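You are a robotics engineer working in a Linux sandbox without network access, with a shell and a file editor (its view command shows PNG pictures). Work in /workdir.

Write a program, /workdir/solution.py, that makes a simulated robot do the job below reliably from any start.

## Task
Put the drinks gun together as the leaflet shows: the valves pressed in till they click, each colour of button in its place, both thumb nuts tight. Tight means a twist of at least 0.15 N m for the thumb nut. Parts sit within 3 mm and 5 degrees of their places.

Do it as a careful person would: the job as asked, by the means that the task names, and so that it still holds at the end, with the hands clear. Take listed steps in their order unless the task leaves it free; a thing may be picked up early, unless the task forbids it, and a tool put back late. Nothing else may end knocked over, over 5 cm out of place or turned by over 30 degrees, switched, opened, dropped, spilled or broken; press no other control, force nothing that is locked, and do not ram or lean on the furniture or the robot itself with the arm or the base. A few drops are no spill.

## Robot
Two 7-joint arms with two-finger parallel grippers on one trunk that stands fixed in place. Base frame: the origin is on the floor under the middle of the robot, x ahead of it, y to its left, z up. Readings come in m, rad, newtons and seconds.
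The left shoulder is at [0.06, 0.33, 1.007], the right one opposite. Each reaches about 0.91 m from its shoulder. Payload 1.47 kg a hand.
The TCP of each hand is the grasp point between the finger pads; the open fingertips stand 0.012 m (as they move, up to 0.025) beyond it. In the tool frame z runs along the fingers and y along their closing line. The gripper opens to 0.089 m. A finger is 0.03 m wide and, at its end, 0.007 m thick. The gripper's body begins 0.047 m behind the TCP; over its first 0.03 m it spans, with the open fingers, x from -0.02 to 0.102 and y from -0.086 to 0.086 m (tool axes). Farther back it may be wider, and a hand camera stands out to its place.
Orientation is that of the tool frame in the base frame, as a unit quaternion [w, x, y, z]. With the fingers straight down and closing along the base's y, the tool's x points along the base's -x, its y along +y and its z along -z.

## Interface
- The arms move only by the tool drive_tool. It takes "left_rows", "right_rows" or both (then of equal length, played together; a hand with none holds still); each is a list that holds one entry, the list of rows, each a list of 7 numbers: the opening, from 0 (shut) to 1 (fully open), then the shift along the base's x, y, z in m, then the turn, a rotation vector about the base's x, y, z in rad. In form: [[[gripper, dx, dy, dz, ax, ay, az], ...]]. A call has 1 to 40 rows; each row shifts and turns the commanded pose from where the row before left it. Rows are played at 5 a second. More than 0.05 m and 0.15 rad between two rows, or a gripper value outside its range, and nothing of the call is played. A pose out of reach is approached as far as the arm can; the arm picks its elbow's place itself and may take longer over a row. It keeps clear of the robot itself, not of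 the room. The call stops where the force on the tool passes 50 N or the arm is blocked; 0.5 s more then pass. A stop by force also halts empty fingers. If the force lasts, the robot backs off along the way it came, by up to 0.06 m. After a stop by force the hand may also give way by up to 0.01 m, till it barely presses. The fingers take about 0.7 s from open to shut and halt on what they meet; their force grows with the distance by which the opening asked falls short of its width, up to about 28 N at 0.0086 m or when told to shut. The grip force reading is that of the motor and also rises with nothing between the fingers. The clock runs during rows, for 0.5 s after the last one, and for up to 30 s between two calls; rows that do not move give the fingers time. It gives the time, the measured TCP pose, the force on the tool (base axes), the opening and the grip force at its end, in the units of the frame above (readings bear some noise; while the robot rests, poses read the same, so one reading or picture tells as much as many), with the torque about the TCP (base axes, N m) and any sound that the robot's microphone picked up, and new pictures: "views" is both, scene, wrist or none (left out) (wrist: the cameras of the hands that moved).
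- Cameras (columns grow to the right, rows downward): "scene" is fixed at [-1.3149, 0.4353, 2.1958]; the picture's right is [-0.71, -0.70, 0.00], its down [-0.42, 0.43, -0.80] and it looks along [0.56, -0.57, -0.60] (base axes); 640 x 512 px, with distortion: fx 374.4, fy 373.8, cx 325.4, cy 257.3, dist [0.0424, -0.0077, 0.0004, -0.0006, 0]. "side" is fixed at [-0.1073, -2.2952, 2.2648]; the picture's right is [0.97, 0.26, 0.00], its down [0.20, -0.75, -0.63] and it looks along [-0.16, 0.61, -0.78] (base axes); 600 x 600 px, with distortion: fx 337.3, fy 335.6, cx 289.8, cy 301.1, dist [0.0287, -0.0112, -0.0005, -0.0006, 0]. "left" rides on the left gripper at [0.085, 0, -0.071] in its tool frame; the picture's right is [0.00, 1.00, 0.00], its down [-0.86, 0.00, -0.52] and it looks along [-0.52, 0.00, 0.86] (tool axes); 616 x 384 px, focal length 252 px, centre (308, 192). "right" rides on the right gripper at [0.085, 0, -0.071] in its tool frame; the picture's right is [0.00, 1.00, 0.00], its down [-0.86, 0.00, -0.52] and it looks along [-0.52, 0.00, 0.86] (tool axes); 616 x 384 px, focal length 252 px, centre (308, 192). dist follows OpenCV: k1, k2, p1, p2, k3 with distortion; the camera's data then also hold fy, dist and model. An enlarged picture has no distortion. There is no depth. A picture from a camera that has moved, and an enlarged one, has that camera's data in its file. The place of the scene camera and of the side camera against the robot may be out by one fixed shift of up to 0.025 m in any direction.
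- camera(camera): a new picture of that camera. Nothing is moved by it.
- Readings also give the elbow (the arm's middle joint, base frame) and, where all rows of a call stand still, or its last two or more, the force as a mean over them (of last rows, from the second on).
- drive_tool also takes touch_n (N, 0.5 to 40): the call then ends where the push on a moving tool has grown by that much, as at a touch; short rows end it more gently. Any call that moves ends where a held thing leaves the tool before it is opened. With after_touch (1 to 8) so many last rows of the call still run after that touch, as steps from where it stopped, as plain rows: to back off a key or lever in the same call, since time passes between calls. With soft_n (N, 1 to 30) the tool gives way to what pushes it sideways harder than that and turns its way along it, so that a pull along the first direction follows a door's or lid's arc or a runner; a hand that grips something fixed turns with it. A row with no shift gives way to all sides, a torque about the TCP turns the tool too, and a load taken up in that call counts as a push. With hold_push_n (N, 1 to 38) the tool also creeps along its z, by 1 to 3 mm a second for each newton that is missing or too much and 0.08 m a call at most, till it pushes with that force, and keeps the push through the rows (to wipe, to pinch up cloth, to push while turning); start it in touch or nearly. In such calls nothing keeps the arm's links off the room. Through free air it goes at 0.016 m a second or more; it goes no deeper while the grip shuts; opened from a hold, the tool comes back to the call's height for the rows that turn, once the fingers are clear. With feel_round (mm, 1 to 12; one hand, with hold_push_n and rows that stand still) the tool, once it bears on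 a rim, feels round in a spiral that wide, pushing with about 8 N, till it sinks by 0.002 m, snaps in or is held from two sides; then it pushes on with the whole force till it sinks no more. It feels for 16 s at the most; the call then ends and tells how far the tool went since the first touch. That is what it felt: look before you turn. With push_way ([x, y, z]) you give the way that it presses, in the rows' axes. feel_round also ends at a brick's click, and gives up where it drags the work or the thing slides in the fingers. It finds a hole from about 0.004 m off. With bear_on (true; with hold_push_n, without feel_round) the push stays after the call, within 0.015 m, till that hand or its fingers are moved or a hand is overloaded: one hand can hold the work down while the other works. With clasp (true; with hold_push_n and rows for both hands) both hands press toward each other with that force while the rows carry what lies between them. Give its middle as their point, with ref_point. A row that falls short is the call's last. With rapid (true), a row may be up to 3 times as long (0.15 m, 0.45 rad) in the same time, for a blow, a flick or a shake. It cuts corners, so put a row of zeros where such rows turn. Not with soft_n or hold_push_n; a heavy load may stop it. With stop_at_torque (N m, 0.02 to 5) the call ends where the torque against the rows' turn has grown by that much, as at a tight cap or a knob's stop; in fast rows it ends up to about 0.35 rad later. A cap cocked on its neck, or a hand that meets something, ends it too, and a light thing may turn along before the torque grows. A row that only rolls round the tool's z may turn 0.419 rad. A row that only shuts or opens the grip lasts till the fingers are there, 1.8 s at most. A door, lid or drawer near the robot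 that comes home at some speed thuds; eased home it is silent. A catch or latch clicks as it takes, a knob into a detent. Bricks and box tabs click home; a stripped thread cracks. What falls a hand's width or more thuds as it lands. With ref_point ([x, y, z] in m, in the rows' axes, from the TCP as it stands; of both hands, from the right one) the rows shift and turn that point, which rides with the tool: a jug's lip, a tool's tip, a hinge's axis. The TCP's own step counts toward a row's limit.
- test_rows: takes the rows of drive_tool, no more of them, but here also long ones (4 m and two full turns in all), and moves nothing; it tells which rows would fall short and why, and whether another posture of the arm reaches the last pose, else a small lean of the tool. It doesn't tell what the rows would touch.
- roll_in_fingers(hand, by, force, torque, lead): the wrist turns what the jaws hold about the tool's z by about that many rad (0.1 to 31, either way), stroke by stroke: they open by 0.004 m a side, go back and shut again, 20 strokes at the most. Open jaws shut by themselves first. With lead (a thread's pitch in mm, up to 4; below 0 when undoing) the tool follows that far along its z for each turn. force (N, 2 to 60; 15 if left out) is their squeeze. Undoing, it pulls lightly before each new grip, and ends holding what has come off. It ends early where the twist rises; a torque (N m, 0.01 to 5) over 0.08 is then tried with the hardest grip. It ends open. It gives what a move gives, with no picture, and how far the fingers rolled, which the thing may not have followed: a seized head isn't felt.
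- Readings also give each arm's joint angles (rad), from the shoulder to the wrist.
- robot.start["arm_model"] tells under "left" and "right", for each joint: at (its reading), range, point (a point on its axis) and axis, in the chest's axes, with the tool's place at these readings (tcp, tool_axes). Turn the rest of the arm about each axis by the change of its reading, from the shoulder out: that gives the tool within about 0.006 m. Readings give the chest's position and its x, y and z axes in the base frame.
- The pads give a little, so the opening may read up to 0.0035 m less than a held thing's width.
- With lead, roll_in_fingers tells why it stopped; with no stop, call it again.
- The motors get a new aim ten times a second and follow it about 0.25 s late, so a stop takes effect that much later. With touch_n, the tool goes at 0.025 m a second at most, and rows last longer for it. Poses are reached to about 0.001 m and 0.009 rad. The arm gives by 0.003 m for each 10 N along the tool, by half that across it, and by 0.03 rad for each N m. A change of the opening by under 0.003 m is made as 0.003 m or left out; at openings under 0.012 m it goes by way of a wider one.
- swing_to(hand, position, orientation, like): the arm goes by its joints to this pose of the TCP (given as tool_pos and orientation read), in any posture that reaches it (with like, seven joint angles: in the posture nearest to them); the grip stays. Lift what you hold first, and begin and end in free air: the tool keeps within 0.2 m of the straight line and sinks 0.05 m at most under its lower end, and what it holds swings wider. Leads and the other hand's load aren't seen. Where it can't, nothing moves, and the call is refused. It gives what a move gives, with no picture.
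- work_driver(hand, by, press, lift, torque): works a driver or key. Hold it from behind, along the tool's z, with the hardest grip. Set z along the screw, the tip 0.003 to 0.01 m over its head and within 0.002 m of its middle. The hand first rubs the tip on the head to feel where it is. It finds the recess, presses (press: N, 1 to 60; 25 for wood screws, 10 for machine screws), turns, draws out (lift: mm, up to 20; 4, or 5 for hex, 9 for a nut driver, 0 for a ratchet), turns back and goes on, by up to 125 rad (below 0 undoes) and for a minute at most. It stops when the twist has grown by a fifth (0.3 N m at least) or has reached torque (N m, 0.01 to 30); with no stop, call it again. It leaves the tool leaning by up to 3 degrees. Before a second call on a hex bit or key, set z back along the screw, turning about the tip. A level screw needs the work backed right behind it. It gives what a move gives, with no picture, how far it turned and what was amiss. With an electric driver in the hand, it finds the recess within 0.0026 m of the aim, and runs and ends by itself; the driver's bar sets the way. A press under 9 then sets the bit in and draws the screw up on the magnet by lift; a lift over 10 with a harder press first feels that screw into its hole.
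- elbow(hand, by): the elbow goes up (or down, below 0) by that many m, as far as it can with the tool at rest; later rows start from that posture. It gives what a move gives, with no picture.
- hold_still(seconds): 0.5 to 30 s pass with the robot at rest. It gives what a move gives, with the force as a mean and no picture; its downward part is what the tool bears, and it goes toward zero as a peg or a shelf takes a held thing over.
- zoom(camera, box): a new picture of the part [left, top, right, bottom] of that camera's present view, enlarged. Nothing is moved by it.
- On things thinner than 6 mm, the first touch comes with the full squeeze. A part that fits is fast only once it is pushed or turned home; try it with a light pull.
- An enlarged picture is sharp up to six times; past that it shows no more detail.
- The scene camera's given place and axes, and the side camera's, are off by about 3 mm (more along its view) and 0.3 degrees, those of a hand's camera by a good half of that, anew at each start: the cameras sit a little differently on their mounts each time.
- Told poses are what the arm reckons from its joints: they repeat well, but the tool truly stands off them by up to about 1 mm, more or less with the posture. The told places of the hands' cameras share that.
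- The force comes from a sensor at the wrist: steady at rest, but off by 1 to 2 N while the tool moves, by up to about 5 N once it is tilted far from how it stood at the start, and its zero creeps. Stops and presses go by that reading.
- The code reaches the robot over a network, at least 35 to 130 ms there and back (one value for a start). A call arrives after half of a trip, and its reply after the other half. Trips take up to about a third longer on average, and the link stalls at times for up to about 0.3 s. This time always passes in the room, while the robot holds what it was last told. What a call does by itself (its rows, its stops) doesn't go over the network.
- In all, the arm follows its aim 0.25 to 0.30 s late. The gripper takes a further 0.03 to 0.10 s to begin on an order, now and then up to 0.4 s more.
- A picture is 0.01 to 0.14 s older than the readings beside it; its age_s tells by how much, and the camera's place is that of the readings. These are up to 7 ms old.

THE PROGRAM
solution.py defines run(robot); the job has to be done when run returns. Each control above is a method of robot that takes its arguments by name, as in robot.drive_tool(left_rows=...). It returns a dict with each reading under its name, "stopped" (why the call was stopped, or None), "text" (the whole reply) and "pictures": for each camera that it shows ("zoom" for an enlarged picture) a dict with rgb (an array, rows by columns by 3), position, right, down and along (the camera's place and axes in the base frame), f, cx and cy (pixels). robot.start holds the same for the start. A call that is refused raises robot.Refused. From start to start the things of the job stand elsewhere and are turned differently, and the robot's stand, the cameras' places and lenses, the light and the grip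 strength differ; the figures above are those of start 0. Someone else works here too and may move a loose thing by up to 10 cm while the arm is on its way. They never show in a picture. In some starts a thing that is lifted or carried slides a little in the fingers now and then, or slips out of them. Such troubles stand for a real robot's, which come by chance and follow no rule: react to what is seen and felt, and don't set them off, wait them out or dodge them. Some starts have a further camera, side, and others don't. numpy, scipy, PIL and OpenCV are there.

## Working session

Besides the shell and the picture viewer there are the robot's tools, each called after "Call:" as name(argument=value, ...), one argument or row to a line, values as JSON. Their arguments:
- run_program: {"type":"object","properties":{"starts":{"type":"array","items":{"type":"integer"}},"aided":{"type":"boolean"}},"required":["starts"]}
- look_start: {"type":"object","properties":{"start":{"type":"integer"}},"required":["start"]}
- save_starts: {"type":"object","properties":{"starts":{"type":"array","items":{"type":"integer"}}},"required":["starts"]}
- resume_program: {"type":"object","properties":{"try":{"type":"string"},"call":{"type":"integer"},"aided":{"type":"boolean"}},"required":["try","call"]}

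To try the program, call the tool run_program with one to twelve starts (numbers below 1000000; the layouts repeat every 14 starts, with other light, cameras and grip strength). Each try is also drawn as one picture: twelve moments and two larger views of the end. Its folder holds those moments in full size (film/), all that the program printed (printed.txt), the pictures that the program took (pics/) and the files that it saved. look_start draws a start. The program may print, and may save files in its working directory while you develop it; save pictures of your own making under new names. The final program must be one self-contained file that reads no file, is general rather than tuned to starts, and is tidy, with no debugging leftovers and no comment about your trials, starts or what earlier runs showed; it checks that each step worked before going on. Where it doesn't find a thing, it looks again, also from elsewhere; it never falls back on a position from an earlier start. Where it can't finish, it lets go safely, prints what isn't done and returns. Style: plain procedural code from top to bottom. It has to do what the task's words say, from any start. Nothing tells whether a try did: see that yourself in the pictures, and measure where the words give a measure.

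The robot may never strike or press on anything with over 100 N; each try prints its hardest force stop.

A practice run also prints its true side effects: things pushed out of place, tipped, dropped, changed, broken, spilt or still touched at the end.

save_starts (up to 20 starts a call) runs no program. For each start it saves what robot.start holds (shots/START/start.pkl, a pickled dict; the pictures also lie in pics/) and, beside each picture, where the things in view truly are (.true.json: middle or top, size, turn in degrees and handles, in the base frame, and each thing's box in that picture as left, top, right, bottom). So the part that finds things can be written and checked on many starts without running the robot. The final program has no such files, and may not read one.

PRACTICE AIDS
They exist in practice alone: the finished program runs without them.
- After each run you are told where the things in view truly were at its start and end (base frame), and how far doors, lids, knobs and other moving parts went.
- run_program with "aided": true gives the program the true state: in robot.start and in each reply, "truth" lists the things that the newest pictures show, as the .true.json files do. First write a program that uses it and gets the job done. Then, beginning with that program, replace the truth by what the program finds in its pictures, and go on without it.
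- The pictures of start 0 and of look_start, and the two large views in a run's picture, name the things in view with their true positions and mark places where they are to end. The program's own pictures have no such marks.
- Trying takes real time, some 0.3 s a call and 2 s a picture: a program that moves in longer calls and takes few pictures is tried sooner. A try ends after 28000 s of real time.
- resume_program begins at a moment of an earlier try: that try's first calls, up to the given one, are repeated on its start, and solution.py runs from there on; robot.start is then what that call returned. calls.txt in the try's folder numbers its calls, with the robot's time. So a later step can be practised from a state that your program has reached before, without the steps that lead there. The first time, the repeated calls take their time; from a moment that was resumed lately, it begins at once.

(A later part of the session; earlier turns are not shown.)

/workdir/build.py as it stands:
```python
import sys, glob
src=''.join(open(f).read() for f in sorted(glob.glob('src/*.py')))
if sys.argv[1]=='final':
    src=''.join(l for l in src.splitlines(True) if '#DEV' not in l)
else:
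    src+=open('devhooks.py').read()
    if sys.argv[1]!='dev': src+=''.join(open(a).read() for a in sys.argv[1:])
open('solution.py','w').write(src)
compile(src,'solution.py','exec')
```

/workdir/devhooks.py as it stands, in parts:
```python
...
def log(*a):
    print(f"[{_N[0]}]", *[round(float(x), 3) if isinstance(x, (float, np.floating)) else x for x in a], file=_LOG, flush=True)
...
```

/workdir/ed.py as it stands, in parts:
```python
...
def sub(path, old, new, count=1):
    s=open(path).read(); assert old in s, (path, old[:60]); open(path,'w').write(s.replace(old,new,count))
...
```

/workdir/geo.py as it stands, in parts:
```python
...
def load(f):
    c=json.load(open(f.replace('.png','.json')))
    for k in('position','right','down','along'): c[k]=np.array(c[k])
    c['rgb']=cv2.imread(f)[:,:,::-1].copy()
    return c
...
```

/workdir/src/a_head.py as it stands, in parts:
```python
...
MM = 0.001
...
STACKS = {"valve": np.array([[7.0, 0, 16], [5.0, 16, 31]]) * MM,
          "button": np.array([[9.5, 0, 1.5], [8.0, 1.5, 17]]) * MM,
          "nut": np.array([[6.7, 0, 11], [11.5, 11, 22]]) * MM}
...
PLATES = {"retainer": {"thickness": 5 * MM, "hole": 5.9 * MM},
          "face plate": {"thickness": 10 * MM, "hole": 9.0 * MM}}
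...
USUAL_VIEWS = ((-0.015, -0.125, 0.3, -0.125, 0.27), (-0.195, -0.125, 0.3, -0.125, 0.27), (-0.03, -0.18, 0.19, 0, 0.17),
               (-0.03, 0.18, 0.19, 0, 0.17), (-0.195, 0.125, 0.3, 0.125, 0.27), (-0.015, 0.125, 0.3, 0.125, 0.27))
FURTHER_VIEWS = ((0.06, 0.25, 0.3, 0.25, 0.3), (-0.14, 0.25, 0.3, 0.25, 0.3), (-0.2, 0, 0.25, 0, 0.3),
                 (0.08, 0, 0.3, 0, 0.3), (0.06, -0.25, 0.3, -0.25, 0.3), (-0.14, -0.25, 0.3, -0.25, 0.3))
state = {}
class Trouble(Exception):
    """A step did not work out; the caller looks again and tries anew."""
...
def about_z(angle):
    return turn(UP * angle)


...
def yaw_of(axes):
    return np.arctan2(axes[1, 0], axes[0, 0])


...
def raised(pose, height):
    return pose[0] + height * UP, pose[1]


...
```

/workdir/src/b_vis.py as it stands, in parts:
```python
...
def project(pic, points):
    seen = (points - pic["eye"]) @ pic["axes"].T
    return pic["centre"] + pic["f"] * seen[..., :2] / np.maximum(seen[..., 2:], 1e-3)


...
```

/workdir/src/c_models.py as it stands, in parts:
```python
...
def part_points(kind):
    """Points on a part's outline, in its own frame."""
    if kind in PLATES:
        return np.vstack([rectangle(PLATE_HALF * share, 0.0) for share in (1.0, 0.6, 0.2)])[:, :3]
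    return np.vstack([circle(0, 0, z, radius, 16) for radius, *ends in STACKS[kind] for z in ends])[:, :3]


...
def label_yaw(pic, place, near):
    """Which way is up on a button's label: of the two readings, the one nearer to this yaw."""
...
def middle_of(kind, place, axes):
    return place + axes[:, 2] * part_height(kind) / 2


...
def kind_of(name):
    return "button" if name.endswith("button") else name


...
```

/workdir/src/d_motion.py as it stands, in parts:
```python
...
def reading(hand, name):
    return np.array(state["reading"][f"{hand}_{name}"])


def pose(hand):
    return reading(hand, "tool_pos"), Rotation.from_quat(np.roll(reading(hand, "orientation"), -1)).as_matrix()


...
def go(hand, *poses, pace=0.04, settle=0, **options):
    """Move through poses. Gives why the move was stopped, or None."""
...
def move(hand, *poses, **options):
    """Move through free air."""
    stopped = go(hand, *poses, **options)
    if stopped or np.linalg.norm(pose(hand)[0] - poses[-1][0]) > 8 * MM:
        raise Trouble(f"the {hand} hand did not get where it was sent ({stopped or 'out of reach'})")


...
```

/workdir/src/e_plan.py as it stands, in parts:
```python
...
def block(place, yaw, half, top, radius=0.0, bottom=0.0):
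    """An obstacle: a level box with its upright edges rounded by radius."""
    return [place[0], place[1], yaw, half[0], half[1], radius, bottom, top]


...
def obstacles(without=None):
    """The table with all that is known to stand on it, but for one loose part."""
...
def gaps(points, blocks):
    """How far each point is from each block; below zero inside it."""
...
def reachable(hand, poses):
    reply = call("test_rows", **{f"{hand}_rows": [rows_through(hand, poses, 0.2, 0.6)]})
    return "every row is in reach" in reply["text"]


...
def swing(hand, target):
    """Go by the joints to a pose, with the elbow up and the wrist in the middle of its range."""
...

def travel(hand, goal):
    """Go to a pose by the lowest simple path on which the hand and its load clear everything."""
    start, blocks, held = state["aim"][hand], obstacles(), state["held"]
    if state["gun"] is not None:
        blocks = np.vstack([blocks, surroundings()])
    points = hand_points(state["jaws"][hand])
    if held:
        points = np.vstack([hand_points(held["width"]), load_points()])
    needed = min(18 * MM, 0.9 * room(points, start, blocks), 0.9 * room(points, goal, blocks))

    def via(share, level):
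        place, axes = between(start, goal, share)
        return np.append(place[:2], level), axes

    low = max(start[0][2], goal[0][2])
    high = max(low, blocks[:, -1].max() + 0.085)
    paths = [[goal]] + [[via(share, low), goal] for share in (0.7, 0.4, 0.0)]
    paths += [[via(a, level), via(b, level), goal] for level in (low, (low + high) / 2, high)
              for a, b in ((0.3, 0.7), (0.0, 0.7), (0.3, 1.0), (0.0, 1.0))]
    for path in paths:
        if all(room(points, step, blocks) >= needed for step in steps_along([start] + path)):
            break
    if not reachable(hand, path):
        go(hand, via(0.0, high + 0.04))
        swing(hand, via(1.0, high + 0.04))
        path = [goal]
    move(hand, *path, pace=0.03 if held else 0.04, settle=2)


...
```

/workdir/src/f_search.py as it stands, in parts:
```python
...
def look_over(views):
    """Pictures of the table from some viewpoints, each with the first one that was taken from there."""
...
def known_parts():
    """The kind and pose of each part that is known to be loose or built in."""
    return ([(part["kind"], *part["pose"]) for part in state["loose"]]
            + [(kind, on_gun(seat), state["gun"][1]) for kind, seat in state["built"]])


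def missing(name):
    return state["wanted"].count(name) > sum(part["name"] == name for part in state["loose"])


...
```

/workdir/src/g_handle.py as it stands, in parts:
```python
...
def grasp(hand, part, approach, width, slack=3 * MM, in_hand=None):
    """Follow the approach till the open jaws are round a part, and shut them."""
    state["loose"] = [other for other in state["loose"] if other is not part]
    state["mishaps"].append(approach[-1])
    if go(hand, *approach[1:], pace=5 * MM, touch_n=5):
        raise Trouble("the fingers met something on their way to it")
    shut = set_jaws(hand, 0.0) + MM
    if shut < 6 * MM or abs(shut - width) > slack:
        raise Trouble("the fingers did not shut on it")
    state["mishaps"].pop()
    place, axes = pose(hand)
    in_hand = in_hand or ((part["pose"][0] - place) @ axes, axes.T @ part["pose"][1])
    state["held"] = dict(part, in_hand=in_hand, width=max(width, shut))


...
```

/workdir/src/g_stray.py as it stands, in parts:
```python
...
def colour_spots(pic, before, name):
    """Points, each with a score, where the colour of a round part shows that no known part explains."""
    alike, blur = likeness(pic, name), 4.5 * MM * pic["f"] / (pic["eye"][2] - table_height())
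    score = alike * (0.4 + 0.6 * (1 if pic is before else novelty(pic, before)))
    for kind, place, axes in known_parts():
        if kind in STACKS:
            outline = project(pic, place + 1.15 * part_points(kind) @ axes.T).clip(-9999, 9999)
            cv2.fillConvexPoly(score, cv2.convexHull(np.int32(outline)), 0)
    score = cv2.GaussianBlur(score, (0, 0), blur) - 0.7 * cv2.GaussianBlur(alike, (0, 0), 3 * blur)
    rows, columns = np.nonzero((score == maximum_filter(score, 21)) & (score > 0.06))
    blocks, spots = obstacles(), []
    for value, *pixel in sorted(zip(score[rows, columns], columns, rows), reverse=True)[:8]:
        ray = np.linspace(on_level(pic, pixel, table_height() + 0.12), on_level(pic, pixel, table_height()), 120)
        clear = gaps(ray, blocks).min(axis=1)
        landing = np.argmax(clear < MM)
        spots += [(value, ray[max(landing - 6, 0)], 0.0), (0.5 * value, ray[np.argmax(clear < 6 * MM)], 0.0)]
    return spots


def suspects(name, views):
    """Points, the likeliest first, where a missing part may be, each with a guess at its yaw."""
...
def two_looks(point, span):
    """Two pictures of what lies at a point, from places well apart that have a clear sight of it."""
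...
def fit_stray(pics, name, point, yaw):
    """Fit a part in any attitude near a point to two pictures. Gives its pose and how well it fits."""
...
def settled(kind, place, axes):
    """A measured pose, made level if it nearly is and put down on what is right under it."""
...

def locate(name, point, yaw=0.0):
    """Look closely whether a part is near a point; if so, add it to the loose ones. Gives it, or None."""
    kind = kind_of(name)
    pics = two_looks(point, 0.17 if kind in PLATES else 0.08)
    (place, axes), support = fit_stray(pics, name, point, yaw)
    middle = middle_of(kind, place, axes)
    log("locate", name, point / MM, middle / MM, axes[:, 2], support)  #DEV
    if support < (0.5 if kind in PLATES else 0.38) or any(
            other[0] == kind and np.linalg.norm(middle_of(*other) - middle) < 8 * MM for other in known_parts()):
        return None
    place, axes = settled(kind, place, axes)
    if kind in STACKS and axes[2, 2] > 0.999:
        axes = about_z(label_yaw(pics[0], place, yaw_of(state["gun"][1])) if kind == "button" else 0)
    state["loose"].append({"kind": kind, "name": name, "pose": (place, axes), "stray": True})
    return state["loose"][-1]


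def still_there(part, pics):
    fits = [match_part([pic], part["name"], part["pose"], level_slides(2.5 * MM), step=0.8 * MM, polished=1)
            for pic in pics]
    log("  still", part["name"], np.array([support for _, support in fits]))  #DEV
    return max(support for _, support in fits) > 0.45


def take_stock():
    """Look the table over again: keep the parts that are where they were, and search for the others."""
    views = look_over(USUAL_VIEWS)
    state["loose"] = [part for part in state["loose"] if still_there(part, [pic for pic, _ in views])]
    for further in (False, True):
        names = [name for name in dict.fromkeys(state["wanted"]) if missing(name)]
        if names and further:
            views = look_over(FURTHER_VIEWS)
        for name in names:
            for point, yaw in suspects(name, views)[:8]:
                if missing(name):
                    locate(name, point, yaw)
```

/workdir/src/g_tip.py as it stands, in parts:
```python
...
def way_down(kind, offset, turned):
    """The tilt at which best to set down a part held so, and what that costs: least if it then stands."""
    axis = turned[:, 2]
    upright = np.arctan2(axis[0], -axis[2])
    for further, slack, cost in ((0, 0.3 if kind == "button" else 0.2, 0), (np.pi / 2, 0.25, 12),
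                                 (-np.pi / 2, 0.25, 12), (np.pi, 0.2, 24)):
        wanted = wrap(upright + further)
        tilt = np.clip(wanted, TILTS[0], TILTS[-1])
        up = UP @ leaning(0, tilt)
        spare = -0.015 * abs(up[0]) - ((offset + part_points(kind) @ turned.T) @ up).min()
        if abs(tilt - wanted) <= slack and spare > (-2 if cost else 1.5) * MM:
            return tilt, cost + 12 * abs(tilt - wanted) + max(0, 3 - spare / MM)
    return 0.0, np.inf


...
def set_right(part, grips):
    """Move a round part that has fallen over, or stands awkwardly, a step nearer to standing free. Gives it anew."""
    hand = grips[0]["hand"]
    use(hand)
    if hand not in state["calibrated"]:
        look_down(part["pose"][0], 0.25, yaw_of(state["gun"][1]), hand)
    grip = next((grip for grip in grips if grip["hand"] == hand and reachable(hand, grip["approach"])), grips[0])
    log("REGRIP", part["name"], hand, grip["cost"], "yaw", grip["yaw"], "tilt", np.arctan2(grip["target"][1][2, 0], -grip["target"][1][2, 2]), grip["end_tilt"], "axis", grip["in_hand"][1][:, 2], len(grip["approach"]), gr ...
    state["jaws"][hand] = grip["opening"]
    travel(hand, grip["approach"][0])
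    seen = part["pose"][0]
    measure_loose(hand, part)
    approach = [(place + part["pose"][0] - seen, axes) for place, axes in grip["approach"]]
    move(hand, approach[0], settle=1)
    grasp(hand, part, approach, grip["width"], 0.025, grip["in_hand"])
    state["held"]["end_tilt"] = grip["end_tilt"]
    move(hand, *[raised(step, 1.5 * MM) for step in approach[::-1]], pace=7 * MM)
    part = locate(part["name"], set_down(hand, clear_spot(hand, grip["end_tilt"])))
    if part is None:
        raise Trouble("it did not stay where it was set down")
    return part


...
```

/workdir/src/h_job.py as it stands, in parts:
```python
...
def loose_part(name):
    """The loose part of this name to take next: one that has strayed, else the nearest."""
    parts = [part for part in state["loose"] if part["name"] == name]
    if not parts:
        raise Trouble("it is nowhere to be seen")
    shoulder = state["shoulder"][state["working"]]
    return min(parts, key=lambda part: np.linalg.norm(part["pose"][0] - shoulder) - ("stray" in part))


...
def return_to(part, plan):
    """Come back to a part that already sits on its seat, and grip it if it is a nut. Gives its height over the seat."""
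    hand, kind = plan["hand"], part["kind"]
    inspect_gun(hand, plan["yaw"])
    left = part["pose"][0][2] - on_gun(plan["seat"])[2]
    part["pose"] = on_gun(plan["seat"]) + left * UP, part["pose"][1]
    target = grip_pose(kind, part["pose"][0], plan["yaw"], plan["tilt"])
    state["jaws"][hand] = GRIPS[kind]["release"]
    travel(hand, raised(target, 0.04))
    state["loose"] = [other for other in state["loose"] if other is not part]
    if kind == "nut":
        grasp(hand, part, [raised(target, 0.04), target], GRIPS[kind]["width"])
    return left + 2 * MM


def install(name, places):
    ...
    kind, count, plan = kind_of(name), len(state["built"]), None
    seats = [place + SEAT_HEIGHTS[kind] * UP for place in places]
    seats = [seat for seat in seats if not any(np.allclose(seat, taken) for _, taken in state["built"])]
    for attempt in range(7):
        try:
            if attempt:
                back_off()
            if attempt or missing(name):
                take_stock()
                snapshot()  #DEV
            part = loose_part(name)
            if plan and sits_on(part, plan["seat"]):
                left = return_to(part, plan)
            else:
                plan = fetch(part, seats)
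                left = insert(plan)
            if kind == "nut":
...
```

```bash
cd /workdir && awk -F'[][]' '$2>=660 && $2<=700' runs/023_start19/log.txt | sed -E 's/ +/ /g; s/F \[[^]]*\] M \[[^]]*\]//' | cut -c1-300; python3 - <<'EOF'
import pickle
d=pickle.load(open('shots/0/start.pkl','rb'))
import numpy as np
for h in ('left','right'):
    m=d['arm_model'][h]
    print(h,{k:np.round(v,3).tolist() for k,v in m.items()})
EOF
```

```text
[660] drive r 6 t 843.2 [519.2 46.5 827.7]  w 88.8 0.0 j [-1.44 -0.72 2.18 2.08 0.45 0.29 0.57] 
[661] locate nut [594.77 -83.84 741.8 ] [593.18 -81.23 740.7 ] [ 0.9 0.43 -0.05] 0.517
[662] test ['every row is in reach', "{'every row is in reach': ''}"]
[662] REGRIP nut right 12.0 yaw 0.444 tilt 0.0 0.046 axis [1. 0. 0.05] 2 0.023 0.036
[663] test ['every row is in reach', "{'every row is in reach': ''}"]
[664] drive r 10 t 851.3 [591.9 -82.1 802.3]  w 36.0 0.0 j [-2.16 -0.71 2.48 1.7 0.53 0.92 -0.34] 
[665] measure nut [ 0.73 -0.68 0. ] [583.99 -86.63 742.52] 0.543
[666] drive r 2 t 852.5 [592.9 -83. 802.2]  w 36.0 0.1 j [-2.16 -0.71 2.48 1.7 0.53 0.93 -0.34] 
[667] drive r 9 {'touch_n': 5} t 854.8 [592.6 -83.3 762.8]  w 36.0 0.1 j [-2.18 -0.78 2.51 1.7 0.59 0.86 -0.37] 
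[668] drive r 1 t 855.8 [592.6 -83.4 762.8]  w 22.4 28.1 j [-2.18 -0.78 2.51 1.7 0.59 0.86 -0.37] 
[669] drive r 7 t 857.8 [591.9 -83.3 804. ]  w 22.4 27.9 j [-2.16 -0.7 2.47 1.7 0.53 0.93 -0.34] 
[670] test ['every row is in reach', "{'every row is in reach': ''}"]
[671] test ['every row is in reach', "{'every row is in reach': ''}"]
[672] drive r 3 t 859.9 [591.1 -86.1 802.7]  w 22.4 28.2 j [-2.13 -0.68 2.47 1.76 0.55 0.85 -0.35] 
[673] drive r 4 t 861.3 [590.9 -86.4 771.1]  w 22.4 27.7 j [-2.15 -0.73 2.49 1.77 0.6 0.79 -0.38] 
[674] drive r 11 {'touch_n': 2.0} t 863.6 [591.2 -85.6 762.5]  w 22.4 27.7 j [-2.15 -0.75 2.5 1.77 0.61 0.78 -0.39] stopped in row 9 (right hand): touch
[675] drive r 1 t 864.6 [591.2 -85.6 762.5]  w 32.4 0.0 j [-2.15 -0.75 2.5 1.77 0.61 0.78 -0.39] 
[676] drive r 5 t 866.2 [591.2 -86.2 807.4]  w 32.4 0.1 j [-2.11 -0.68 2.43 1.77 0.56 0.86 -0.36] 
[677] test ['every row is in reach', "{'every row is in reach': ''}"]
[678] drive r 8 t 868.6 [519.8 -83.8 827.9]  w 88.8 0.2 j [-1.47 -0.52 2.12 2.39 0.65 0.08 0.18] 
[680] test ['every row is in reach', "{'every row is in reach': ''}"]
[681] drive r 6 t 870.8 [519.7 46.3 827.5]  w 88.8 0.0 j [-1.38 -0.79 2.12 2.06 0.65 0.34 0.43] 
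[682] locate nut [594.78 -84. 742.71] [593.5 -83.29 739.77] [0.91 0.41 0. ] 0.536
[683] test ['every row is in reach', "{'every row is in reach': ''}"]
[683] REGRIP nut right 5.437 yaw 6.492 tilt -0.2 1.2 axis [ 0.98 0. -0.2 ] 2 0.023 0.036
[684] test ['every row is in reach', "{'every row is in reach': ''}"]
[685] drive r 10 t 878.9 [605.7 -80.6 800.9]  w 35.6 0.1 j [-2.24 -0.94 2.39 1.33 0.63 1.33 -0.12] 
[686] measure nut [ 0.44 -0.46 0. ] [583.88 -88.22 741.53] 0.598
[687] drive r 2 t 880.1 [606.9 -81.5 801. ]  w 35.6 0.0 j [-2.24 -0.94 2.39 1.32 0.63 1.33 -0.12] 
[688] drive r 9 {'touch_n': 5} t 882.5 [606.1 -81.5 761.5]  w 35.6 0.0 j [-2.24 -1. 2.4 1.34 0.67 1.26 -0.14] 
[689] drive r 1 t 883.5 [606.1 -81.6 761.6]  w 24.1 28.3 j [-2.24 -1. 2.4 1.34 0.67 1.26 -0.14] 
[690] drive r 7 t 885.5 [606.4 -81. 803.9]  w 24.1 27.8 j [-2.24 -0.93 2.4 1.33 0.62 1.33 -0.12] 
[691] test ['every row is in reach', "{'every row is in reach': ''}"]
[692] test ['every row is in reach', "{'every row is in reach': ''}"]
[693] drive r 14 t 890.8 [604.2 -90.1 798.6]  w 24.1 28.1 j [-1.18 -2.02 1.85 2.27 3.06 0.88 -1.1 ] 
[694] drive r 4 t 891.6 [604.2 -90.1 798.6]  w 24.1 27.6 j [-1.18 -2.02 1.85 2.27 3.06 0.88 -1.1 ] right hand out of reach, approached as far as the arm can: row 1 (row 1: joint 2, 5 at its end (1 is at the shoulder); short by 0.017 m and 0.017 rad)
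[694] TROUBLE nut the right hand did not get where it was sent (out of reach)
[695] drive r 10 {'touch_n': 12} t 894.2 [603.9 -90. 844.2]  w 23.7 27.9 j [-1.25 -1.7 1.78 2.31 2.92 0.89 -1.33] 
[696] test ['right hand would fall short: row 2 (row 2: joint 5 at its end (1 is at the shoulder); short by 0.046 m and 0.0 rad; another posture of the arm reaches the last pose)']
[697] test ['right hand would fall short: row 2 (row 2: joint 5 at its end (1 is at the shoulder); short by 0.054 m and 0.0 rad; another posture of the arm reaches the last pose)']
[698] test ['right hand would fall short: row 2 (row 2: joint 5 at its end (1 is at the shoulder); short by 0.052 m and 0.0 rad; another posture of the arm reaches the last pose)']
[699] test ['right hand would fall short: row 2 (row 2: joint 5 at its end (1 is at the shoulder); short by 0.06 m and 0.0 rad; another posture of the arm reaches the last pose)']
[700] test ['right hand would fall short: row 2 (row 2: joint 5 at its end (1 is at the shoulder); short by 0.055 m and 0.0 rad; another posture of the arm reaches the last pose)']Traceback (most recent call last):
  File "<stdin>", line 6, in <module>
    return _wrapfunc(a, 'round', decimals=decimals, out=out)
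    return _wrapit(obj, method, *args, **kwds)
    result = getattr(arr, method)(*args, **kwds)
numpy._core._exceptions._UFuncOutputCastingError: Cannot cast ufunc 'multiply' output from dtype('float64') to dtype('bool') with casting rule 'same_kind'
```

```bash
cd /workdir && python3 - <<'EOF'
import pickle,re,glob
import numpy as np
d=pickle.load(open('shots/0/start.pkl','rb'))
for h in ('left','right'):
    m=d['arm_model'][h]
    print(h,{k:(np.round(v,2).tolist() if k in('range','at') else '') for k,v in m.items()})
for f in sorted(glob.glob('runs/023*/log.txt')):
    J=[];N=[]
    for l in open(f):
        m=re.search(r'^\[(\d+)\]\s+(drive|swing) (\w).* j \[([^]]*)\]',l)
        if m: J.append([float(x) for x in m.group(4).split()]); N.append(int(m.group(1)))
    J=np.array(J); print(f, J.min(0), J.max(0))
    R=np.array(d['arm_model']['left']['range']); mar=np.minimum(J-R[:,0],R[:,1]-J)
    print('   least margin',mar.min(0).round(2), 'calls with margin<0.3', (mar.min(1)<0.3).sum())
EOF
```

```text
left {'at': [1.21, -0.55, -0.5, 2.08, -0.25, 1.55, -2.36], 'range': [[-3.05, 3.05], [-2.02, 2.06], [-3.05, 3.05], [-0.05, 3.16], [-3.05, 3.05], [-1.66, 3.11], [-3.05, 3.05]], 'point': '', 'axis': '', 'slides': '', 'tcp': '', 'tool_axes': ''}
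right {'at': [0.97, -0.35, -0.3, 2.0, -0.1, 1.48, -2.45], 'range': [[-3.05, 3.05], [-2.02, 2.06], [-3.05, 3.05], [-0.05, 3.16], [-3.05, 3.05], [-1.66, 3.11], [-3.05, 3.05]], 'point': '', 'axis': '', 'slides': '', 'tcp': '', 'tool_axes': ''}
runs/023_start15/log.txt [-2.38 -1.58 -0.62  0.92 -0.01 -0.01 -2.14] [1.04 0.89 2.74 2.79 2.2  1.03 0.81]
   least margin [0.67 0.44 0.31 0.37 0.85 1.65 0.91] calls with margin<0.3 0
runs/023_start16/log.txt [-0.98 -1.06 -0.19  0.87 -2.33 -0.41 -0.39] [0.45 1.4  1.15 2.79 0.21 1.13 2.07]
   least margin [2.07 0.66 1.9  0.37 0.72 1.25 0.98] calls with margin<0.3 0
runs/023_start17/log.txt [-2.39 -1.29 -0.04  0.9  -1.92  0.02 -0.74] [0.56 1.35 2.8  2.79 1.05 1.32 2.16]
   least margin [0.66 0.71 0.25 0.37 1.13 1.68 0.89] calls with margin<0.3 3
runs/023_start18/log.txt [-2.44 -1.49 -0.34  0.92 -2.2  -0.03 -1.97] [0.99 1.26 2.75 2.79 2.2  0.98 1.97]
   least margin [0.61 0.53 0.3  0.37 0.85 1.63 1.08] calls with margin<0.3 0
runs/023_start19/log.txt [-2.53 -2.02 -0.92  0.82 -2.74 -1.32 -2.21] [1.46 1.21 2.86 2.86 3.06 1.54 2.42]
   least margin [ 0.52  0.    0.19  0.3  -0.01  0.34  0.63] calls with margin<0.3 15
runs/023_start27/log.txt [-2.76 -1.67 -2.57  1.87 -3.05 -0.92 -1.3 ] [2.3  0.97 2.1  3.03 0.36 1.41 2.9 ]
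   least margin [0.29 0.35 0.48 0.13 0.   0.74 0.15] calls with margin<0.3 46
```

```bash
cd /workdir && python3 - <<'EOF'
import pickle,re,glob
import numpy as np
d=pickle.load(open('shots/0/start.pkl','rb'))
R=np.array(d['arm_model']['left']['range'])
last=None
for l in open('runs/023_start27/log.txt'):
    m=re.search(r'^\[(\d+)\]\s+(drive|swing) (\w) (\d+).* t [\d.]+ (\[[^]]*\]).* j \[([^]]*)\](.*)',l)
    if 'CHECK' in l or 'PLAN' in l: print(l.strip()[:90])
    if m:
        j=np.array([float(x) for x in m.group(6).split()]); mar=np.minimum(j-R[:,0],R[:,1]-j)
        if last is None or np.abs(j-last).max()>1.0 or m.group(2)=='swing' or mar.min()<0.1: print('   ',m.group(1),m.group(2),m.group(3),m.group(4),m.group(5),j,round(mar.min(),2),m.group(7)[:60])
        last=j
EOF
```

```text
    1 swing l 0 [ 360.3  379.8 1037.1] [-0.3  -1.05  0.05  2.78  0.21  0.94 -0.35] 0.38  
    2 swing r 0 [ 360.2 -379.7 1036.9] [-0.31 -1.06  0.06  2.78  0.22  0.94 -0.36] 0.38  
    10 drive l 5 [530.4 551.8 838.7] [-2.49 -0.42  2.05  2.52 -0.33 -0.2   0.85] 0.56  
    20 drive l 8 [568.7 335.1 816.1] [-1.95 -0.53  2.06  2.4  -0.01  0.18  1.04] 0.76  
    23 drive l 12 [313.7 589.1 815.5] [-1.15 -0.12  0.29  3.03 -0.21 -0.32  0.15] 0.13  
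    26 drive l 9 [ 235.9  434.  1005.6] [-0.03 -1.67 -0.08  3.   -0.45  1.41  0.73] 0.16  
    29 drive l 7 [363.1 561.2 925.4] [-0.12 -0.62 -0.61  2.83 -0.97  0.45  0.86] 0.33  
[30] CHECKPOINT b0
[31] PLAN valve left cost 1.19 1.107 (0.65, 0, 0, 0) yaws -0.262 0.263
    36 drive l 8 [260.7 543.6 821.1] [-0.07 -1.12 -1.6   2.93 -0.92  0.63 -0.96] 0.23  
    43 drive l 12 [526.5 569.4 890.2] [ 1.4  -0.23 -2.    2.5  -0.5  -0.09  0.1 ] 0.66  
    63 drive l 4 [463.9 528.9 889.2] [ 0.55 -0.3  -1.17  2.67 -0.72  0.12  0.28] 0.49  
[64] CHECKPOINT b1
[65] PLAN valve left cost 1.207 1.017 (0.65, 0, 0, 0) yaws -0.524 -0.001
    67 drive l 9 [293.4 516.9 822.3] [ 0.16 -1.16 -1.6   2.85 -0.86  0.73 -1.06] 0.31  
    74 drive l 12 [543.9 553.9 893. ] [ 1.26 -0.5  -1.84  2.41 -0.69  0.08 -0.07] 0.75  
[97] CHECKPOINT b2
[98] PLAN valve left cost 0.86 0.831 (0.65, 0, 0, 0) yaws -0.524 0.258
    107 drive l 10 [506.5 552.  890.2] [ 1.09 -0.2  -1.7   2.6  -0.49 -0.1   0.09] 0.56  
[129] CHECKPOINT b3
[130] PLAN valve left cost 1.197 0.834 (0.65, 0, 0, 0) yaws 0.0 1.046
    139 drive l 12 [525.3 531.8 891.3] [-1.94 -0.57  1.68  2.47  0.33  0.19  0.62] 0.69  
[160] CHECKPOINT b4
[161] PLAN valve left cost 0.755 0.646 (0.65, 0, 0, 0) yaws -0.262 0.521
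    163 drive l 13 [320.4 548.3 822.2] [ 0.24 -0.73 -1.49  2.91 -0.29  0.26 -1.22] 0.25  
    170 drive l 9 [489.  534.7 892.9] [ 0.95 -0.7  -1.44  2.53 -1.71  0.58  1.31] 0.63  
[191] CHECKPOINT b5
[192] PLAN valve left cost 0.908 0.505 (0.65, 0, 0, 0) yaws -0.262 -0.004
    194 drive l 9 [351.2 519.6 822.5] [ 0.4  -1.14 -1.7   2.83 -1.29  0.49 -0.4 ] 0.33  
[223] CHECKPOINT b6
[224] PLAN retainer left cost 6.154 0.288 (0.65, 0, -0.16, 0) yaws 0.983 0.779
    226 drive l 9 [477.4 502.8 889.4] [ 0.65 -0.27 -1.04  2.57 -1.19  0.44  1.38] 0.59  
    229 drive l 6 [450.6 623.  840. ] [-0.88  0.19  0.16  2.24 -2.71 -0.04  2.9 ] 0.15  
[250] CHECKPOINT b7
[251] PLAN red button left cost 0.702 0.541 (0.65, 0, 0, 0) yaws -0.695 -0.002
    253 drive l 15 [414.8 325.5 807.1] [ 1.15 -0.58 -1.63  2.97 -0.37 -0.11 -0.89] 0.19  
[269] CHECKPOINT b8
[270] PLAN yellow button left cost 0.379 0.033 (0.65, 0, 0, 0) yaws -0.139 -0.264
    272 drive l 9 [550.3 369.4 807.7] [ 2.19 -0.39 -2.29  2.63  0.2  -0.39 -0.57] 0.53  
[288] CHECKPOINT b9
[289] PLAN green button left cost 3.664 2.563 (0.65, 0, 0, 0) yaws 1.075 1.307
    291 drive l 17 [345.8 374.2 808.4] [ 0.1  -0.32  0.04  2.97 -1.24  0.63  2.31] 0.19  
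[307] CHECKPOINT b10
[308] PLAN orange button left cost 3.502 0.031 (0.75, 0, 0, 0) yaws -0.326 -0.002
    310 drive l 16 [533.5 266.9 807.9] [-0.91  0.39  0.94  2.33 -3.05  0.13  2.61] 0.0  
    312 drive l 2 [533.4 267.  807.7] [-0.91  0.39  0.94  2.33 -3.05  0.13  2.61] 0.0  
[327] CHECKPOINT b11
[328] PLAN white button left cost 0.302 0.279 (0.65, 0, 0, 0) yaws 0.826 0.521
    330 drive l 10 [515.9 423.  807.2] [ 1.14  0.97 -1.48  2.33 -1.7  -0.49  2.7 ] 0.35  
[345] CHECKPOINT b12
[346] PLAN blue button left cost 3.48 0.022 (0.75, 0, 0, 0) yaws -0.177 -0.002
    348 drive l 9 [475.3 324.1 807.5] [ 1.48 -0.61 -1.76  2.62 -2.62  0.29  1.9 ] 0.43  
[366] CHECKPOINT b13
[374] PLAN face plate left cost 1.816 0.23 (0.65, 0, 0, 0) yaws 0.783 0.783
    377 swing l 0 [478.8 500.9 954.2] [-0.86 -0.35  0.53  2.6  -0.15  0.37  0.59] 0.56  
    381 drive l 7 [615.5 451.3 842.2] [-1.07  0.53  0.99  2.15 -1.59  0.72  1.83] 1.01  
[400] CHECKPOINT b14
[401] PLAN nut left cost 2.112 1.415 (0.65, 0, 0, 0) yaws 2.356 1.045
    403 drive l 16 [303.5 667.1 810.6] [-2.65 -0.47  1.96  2.42 -0.35  0.65  1.99] 0.4  
    420 drive l 8 [568.7 334.2 816.5] [-2.01 -0.47  2.1   2.39 -0.23  0.18  1.21] 0.77  
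    423 drive l 12 [314.4 589.1 816. ] [-1.33 -0.13  0.42  3.02 -0.36 -0.33  0.26] 0.14  
    426 drive l 9 [ 236.   433.7 1005.6] [-0.04 -1.67 -0.07  3.   -0.43  1.41  0.71] 0.16  
    429 drive l 7 [363.6 560.7 925.3] [-0.16 -0.61 -0.57  2.83 -0.93  0.43  0.84] 0.33  
    432 drive l 9 [274.7 609.7 821.9] [ 0.04 -0.36 -1.33  2.79 -1.99  0.07  1.4 ] 0.37  
[438] PLAN nut left cost 0.619 0.131 (0.65, 0, 0, 0) yaws 1.309 1.045
    443 drive l 9 [330.4 656.8 812. ] [-0.38  0.04 -0.52  2.58 -1.93  0.23  2.28] 0.58  
    455 drive l 9 [554.7 579.4 866.7] [-1.36  0.36  0.71  2.31 -1.08 -0.07  0.6 ] 0.85  
    459 drive l 4 [556.  577.2 861.1] [-0.19  0.26 -0.41  2.27 -1.27 -0.05  1.38] 0.89  
    467 drive l 10 [554.9 579.2 860.1] [-1.31  0.36  0.66  2.31 -1.05 -0.09  0.57] 0.85  
[494] CHECKPOINT b15
[495] PLAN nut left cost 0.238 0.007 (0.65, 0, 0, 0) yaws 0.0 0.783
    511 drive l 9 [483.6 507.9 865.7] [-1.69  0.36  1.18  2.21 -3.05 -0.24  2.43] 0.0  
    512 drive l 4 [484.  507.9 866.2] [-1.68  0.36  1.18  2.21 -3.04 -0.24  2.43] 0.01  
    513 drive l 1 [484.2 507.6 866.5] [-1.69  0.35  1.18  2.21 -3.04 -0.24  2.43] 0.01  
    514 drive l 1 [484.7 507.3 866.5] [-1.67  0.35  1.16  2.21 -3.04 -0.24  2.43] 0.01  
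[561] CHECKPOINT b16
    563 swing l 0 [ 359.5  379.2 1036.8] [-0.3  -1.06  0.06  2.79  0.22  0.93 -0.35] 0.37  
```

```bash
cd /workdir && python3 - <<'EOF'
from ed import *
sub('src/e_plan.py','''    if not reachable(hand, path):
        go(hand, via(0.0, high + 0.04))
        swing(hand, via(1.0, high + 0.04))
        path = [goal]
    move(hand, *path, pace=0.03 if held else 0.04, settle=2)
''','''    pace = 0.03 if held else 0.04
    if reachable(hand, path):
        if go(hand, *path, pace=pace, settle=2):
            raise Trouble(f"the {hand} hand met something on its way")
        if not cramped(hand) and np.linalg.norm(pose(hand)[0] - goal[0]) < 8 * MM:
            return
    go(hand, raised(pose(hand), high + 0.04 - pose(hand)[0][2]), pace=pace)
    swing(hand, via(1.0, high + 0.04))
    move(hand, goal, pace=pace, settle=2)
''')
sub('src/e_plan.py','''def travel(hand, goal):
    """Go to a pose by the lowest simple path on which the hand and its load clear everything."""''','''def cramped(hand):
    """Whether the arm has wound a joint, other than the elbow, up to its end."""
    (low, high), angles = np.array(state["arm_model"][hand]["range"]).T, reading(hand, "joint angles")
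    return np.delete(np.minimum(angles - low, high - angles), 3).min() < 0.08


def travel(hand, goal):
    """Go to a pose by the lowest simple path on which the hand and its load clear everything.

    If the arm can't follow it, or ends up cramped, it swings there from above in an easy posture.
    """''')
sub('src/g_tip.py','''(0, 0.3 if kind == "button" else 0.2, 0)''','''(0, 0.3 if kind == "button" else 0.26, 0)''')
# keep the part among the loose ones till it is held
sub('src/g_handle.py','''    state["loose"] = [other for other in state["loose"] if other is not part]
    state["mishaps"].append(approach[-1])
''','''    state["mishaps"].append(approach[-1])
''')
sub('src/g_handle.py','''    state["mishaps"].pop()
''','''    state["mishaps"].pop()
    state["loose"] = [other for other in state["loose"] if other is not part]
''')
sub('src/g_stray.py','''        if kind in STACKS:
            outline = project(pic, place + 1.15 * part_points(kind) @ axes.T).clip(-9999, 9999)
            cv2.fillConvexPoly(score, cv2.convexHull(np.int32(outline)), 0)
''','''        outline = project(pic, place + 1.15 * part_points(kind) @ axes.T).clip(-9999, 9999)
        score *= cv2.fillConvexPoly(np.ones(score.shape), cv2.convexHull(np.int32(outline)), 0.5 * (kind in PLATES))
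''')
block('src/g_stray.py','locate','''
def locate(name, point, yaw=0.0):
    """Look closely whether a part that is not known yet rests near a point. Gives it, or None."""
    kind = kind_of(name)
    pics = two_looks(point, 0.17 if kind in PLATES else 0.08)
    fitted, support = fit_stray(pics, name, point, yaw)
    place, axes = settled(kind, *fitted)
    gap = gaps(place + part_points(kind) @ axes.T, obstacles()).min()
    known = any(other[0] == kind and np.linalg.norm(middle_of(*other) - middle_of(kind, place, axes)) < 8 * MM
                for other in known_parts())
    log("locate", name, point / MM, middle_of(kind, *fitted) / MM, axes[:, 2], support, "gap", gap / MM, known)  #DEV
    if support < (0.5 if kind in PLATES else 0.38) or known:
        return None
    if kind in STACKS and axes[2, 2] > 0.999:
        axes = about_z(label_yaw(pics[0], place, yaw_of(state["gun"][1])) if kind == "button" else 0)
    sure = support > 0.48 and (axes[2, 2] > 0.95 or abs(gap) < 5 * MM)
    return {"kind": kind, "name": name, "pose": (place, axes), "support": support, "sure": sure}
''')
block('src/g_stray.py','take_stock','''
def take_stock():
    """Look the table over again: keep the parts that are where they were, and search for the others."""
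    views, doubtful = look_over(USUAL_VIEWS), []
    state["loose"] = [part for part in state["loose"] if still_there(part, [pic for pic, _ in views])]
    for further in (False, True):
        names = [name for name in dict.fromkeys(state["wanted"]) if missing(name)]
        if names and further:
            views = look_over(FURTHER_VIEWS)
        for name in names:
            for point, yaw in suspects(name, views)[:8]:
                part = locate(name, point, yaw) if missing(name) else None
                if part:
                    (state["loose"] if part["sure"] else doubtful).append(part)
    for part in sorted(doubtful, key=lambda part: -part["support"]):
        if missing(part["name"]):
            state["loose"].append(part)
''')
sub('src/g_tip.py','''        raise Trouble("it did not stay where it was set down")
    return part''','''        raise Trouble("it did not stay where it was set down")
    state["loose"].append(part)
    return part''')
sub('src/h_job.py','''("stray" in part)''','''("sure" in part)''')
EOF
grep -n '"stray"\|locate(' src/*.py t1[2-5].py dev.py; cat t15.py; sed -n 1,60p dev.py
```

```text
src/g_stray.py:102:def locate(name, point, yaw=0.0):
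src/g_stray.py:137:                part = locate(name, point, yaw) if missing(name) else None
src/g_tip.py:143:    part = locate(part["name"], set_down(hand, clear_spot(hand, grip["end_tilt"])))
from dev import *
import sys,time
F={}
for k in (14,19): F.update(pickle.load(open(f'data/strayfit{k}.pkl','rb')))
for s in map(int,sys.argv[1:]):
    run=f'runs/022_start{s}'
    for t in strays(run):
        p=getpic(run,t['pics'][0],True); fixold(); k=t['kind']
        if (s,t['pics'][0]) in F and F[s,t['pics'][0]][3]>0.38: _,pl,ax,_=F[s,t['pics'][0]]
        else:
            ax=tipped(np.radians(t['yaw']+90),np.radians(t['tilt'])); pl=t['c']-middle_of(k,0,ax)+UP*MM*(k=='valve')
        p0=pl; pl,ax=settled(k,pl,ax)
        part=dict(kind=k,name=t['name'],pose=(pl,ax)); state['loose'].append(part); t0=time.time()
        g=best_grips(part)
        gp=(t['c']-state['gun'][0])@state['gun'][1]*1000
        o='NONE'
        if g:
            g=g[0]; tl=np.arctan2(g['target'][1][2,0],-g['target'][1][2,2])
            o=f"{g['hand'][0]} c{g['cost']:.1f} yaw{wrap(g['yaw']):.1f} t{tl:.2f}>{g['end_tilt']:.2f} w{g['width']*1e3:.0f}/{g['opening']*1e3:.0f} n{len(g['approach'])} ay{g['in_hand'][1][1,2]:.0f}"
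        print(s,t['name'][:5],np.round(gp),int(t['tilt']),f"dz{(pl-p0)[2]*1e3:.1f}",o,f'{time.time()-t0:.0f}s',flush=True)
import glob, pickle, numpy as np, cv2
from mont import mont
for f in sorted(glob.glob('/workdir/src/*.py')): exec(compile(open(f).read(),f,'exec'),globals())
def draw(pic,model,col=(0,255,0),im=None,s=1):
    if im is None:
        im=np.clip(pic['rgb']*(220/np.percentile(pic['rgb'],99.5)),0,255).astype(np.uint8)[:,:,::-1].copy()
        if s!=1: im=cv2.resize(im,None,fx=s,fy=s,interpolation=cv2.INTER_CUBIC)
    for u,v in project(pic,model[:,:3]):
        cv2.circle(im,(int(((u+.5)*s-.5)*16),int(((v+.5)*s-.5)*16)),10,col,-1,cv2.LINE_AA,4)
    return im
state['told_mount']={'left':np.array([84.25,0.43,-70.88])*MM,'right':np.array([86.57,1.16,-70.34])*MM}
state['mount']=dict(state['told_mount'])
def prep(raw,h,opening=0.0887):
    p=prepared(raw,h); p['opening']=opening; return p
def calib(d,h):
    state['mount'][h]=state['told_mount'][h]
    p=prep(d[h+'_fingers'],h)
    sh,_,v=fit_edges([(p,moved(finger_model(),p["tcp"],p["tool"]))],p['tcp'],[slide(a,0.006) for a in p['tool'].T],step=0.8*MM)
    state['mount'][h]=state['told_mount'][h]-p['tool'].T@sh
    return v
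E3=np.eye(3)
def log(*a): print(*[round(float(x), 3) if isinstance(x, (float, np.floating)) else x for x in a])
np.set_printoptions(precision=2, suppress=True, linewidth=200)
def lastrun(s=''):
    return sorted(glob.glob(f'/workdir/runs/*start{s}' if s!='' else '/workdir/runs/*'))[-1]
def getpic(run,n,restore=False):
    d=pickle.load(open(f'{run}/p{n:04d}.pkl','rb')); d['rgb']=cv2.imdecode(d['png'],1).astype(np.float32)
    if restore: state.update(d['state'])
    return d
def allpics(run): return [int(f[-8:-4]) for f in sorted(glob.glob(run+'/p????.pkl'))]
def bgr(p,n=None):
    im=np.clip(p['rgb']*(230/np.percentile(p['rgb'],99.5)),0,255).astype(np.uint8)[:,:,::-1].copy()
    cv2.putText(im,str(p.get('n','')),(5,22),0,0.8,(0,255,255),2); return im
import json
def truth_of(start):
    T={}
    for f in glob.glob(f'/workdir/shots/{start%14}/pics/*.true.json'):
        for t in json.load(open(f))['things']: T[t['name']+str(t['centre'])]=t
    return list(T.values())
def strays(run):
    import re
    out={}
    for l in open(run+'/log.txt'):
        m=re.match(r'\[(\d+)\] STRAY (.*) \[(.*)\] (\S+) (\S+)',l)
        if m: out.setdefault((m[2],m[3],float(m[4]),float(m[5])),[]).append(int(m[1]))
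    return [dict(name=k[0].replace('valve cartridge','valve').replace('thumb nut','nut'),kind='button' if 'button' in k[0] else 'nut' if 'nut' in k[0] else 'valve',c=np.array(eval(k[1])),tilt=k[2],yaw=k[3],pics=v) for k,v in out.items()]
def fixold():
    for k,v in state['fixtures'].items():
        state['fixtures'][k]=[b if len(b)==8 else b[:6]+[0.0]+b[6:] for b in v]
```

```bash
cd /workdir && python3 build.py dev && cp -r src src_v2
```

```text
(no output)
```

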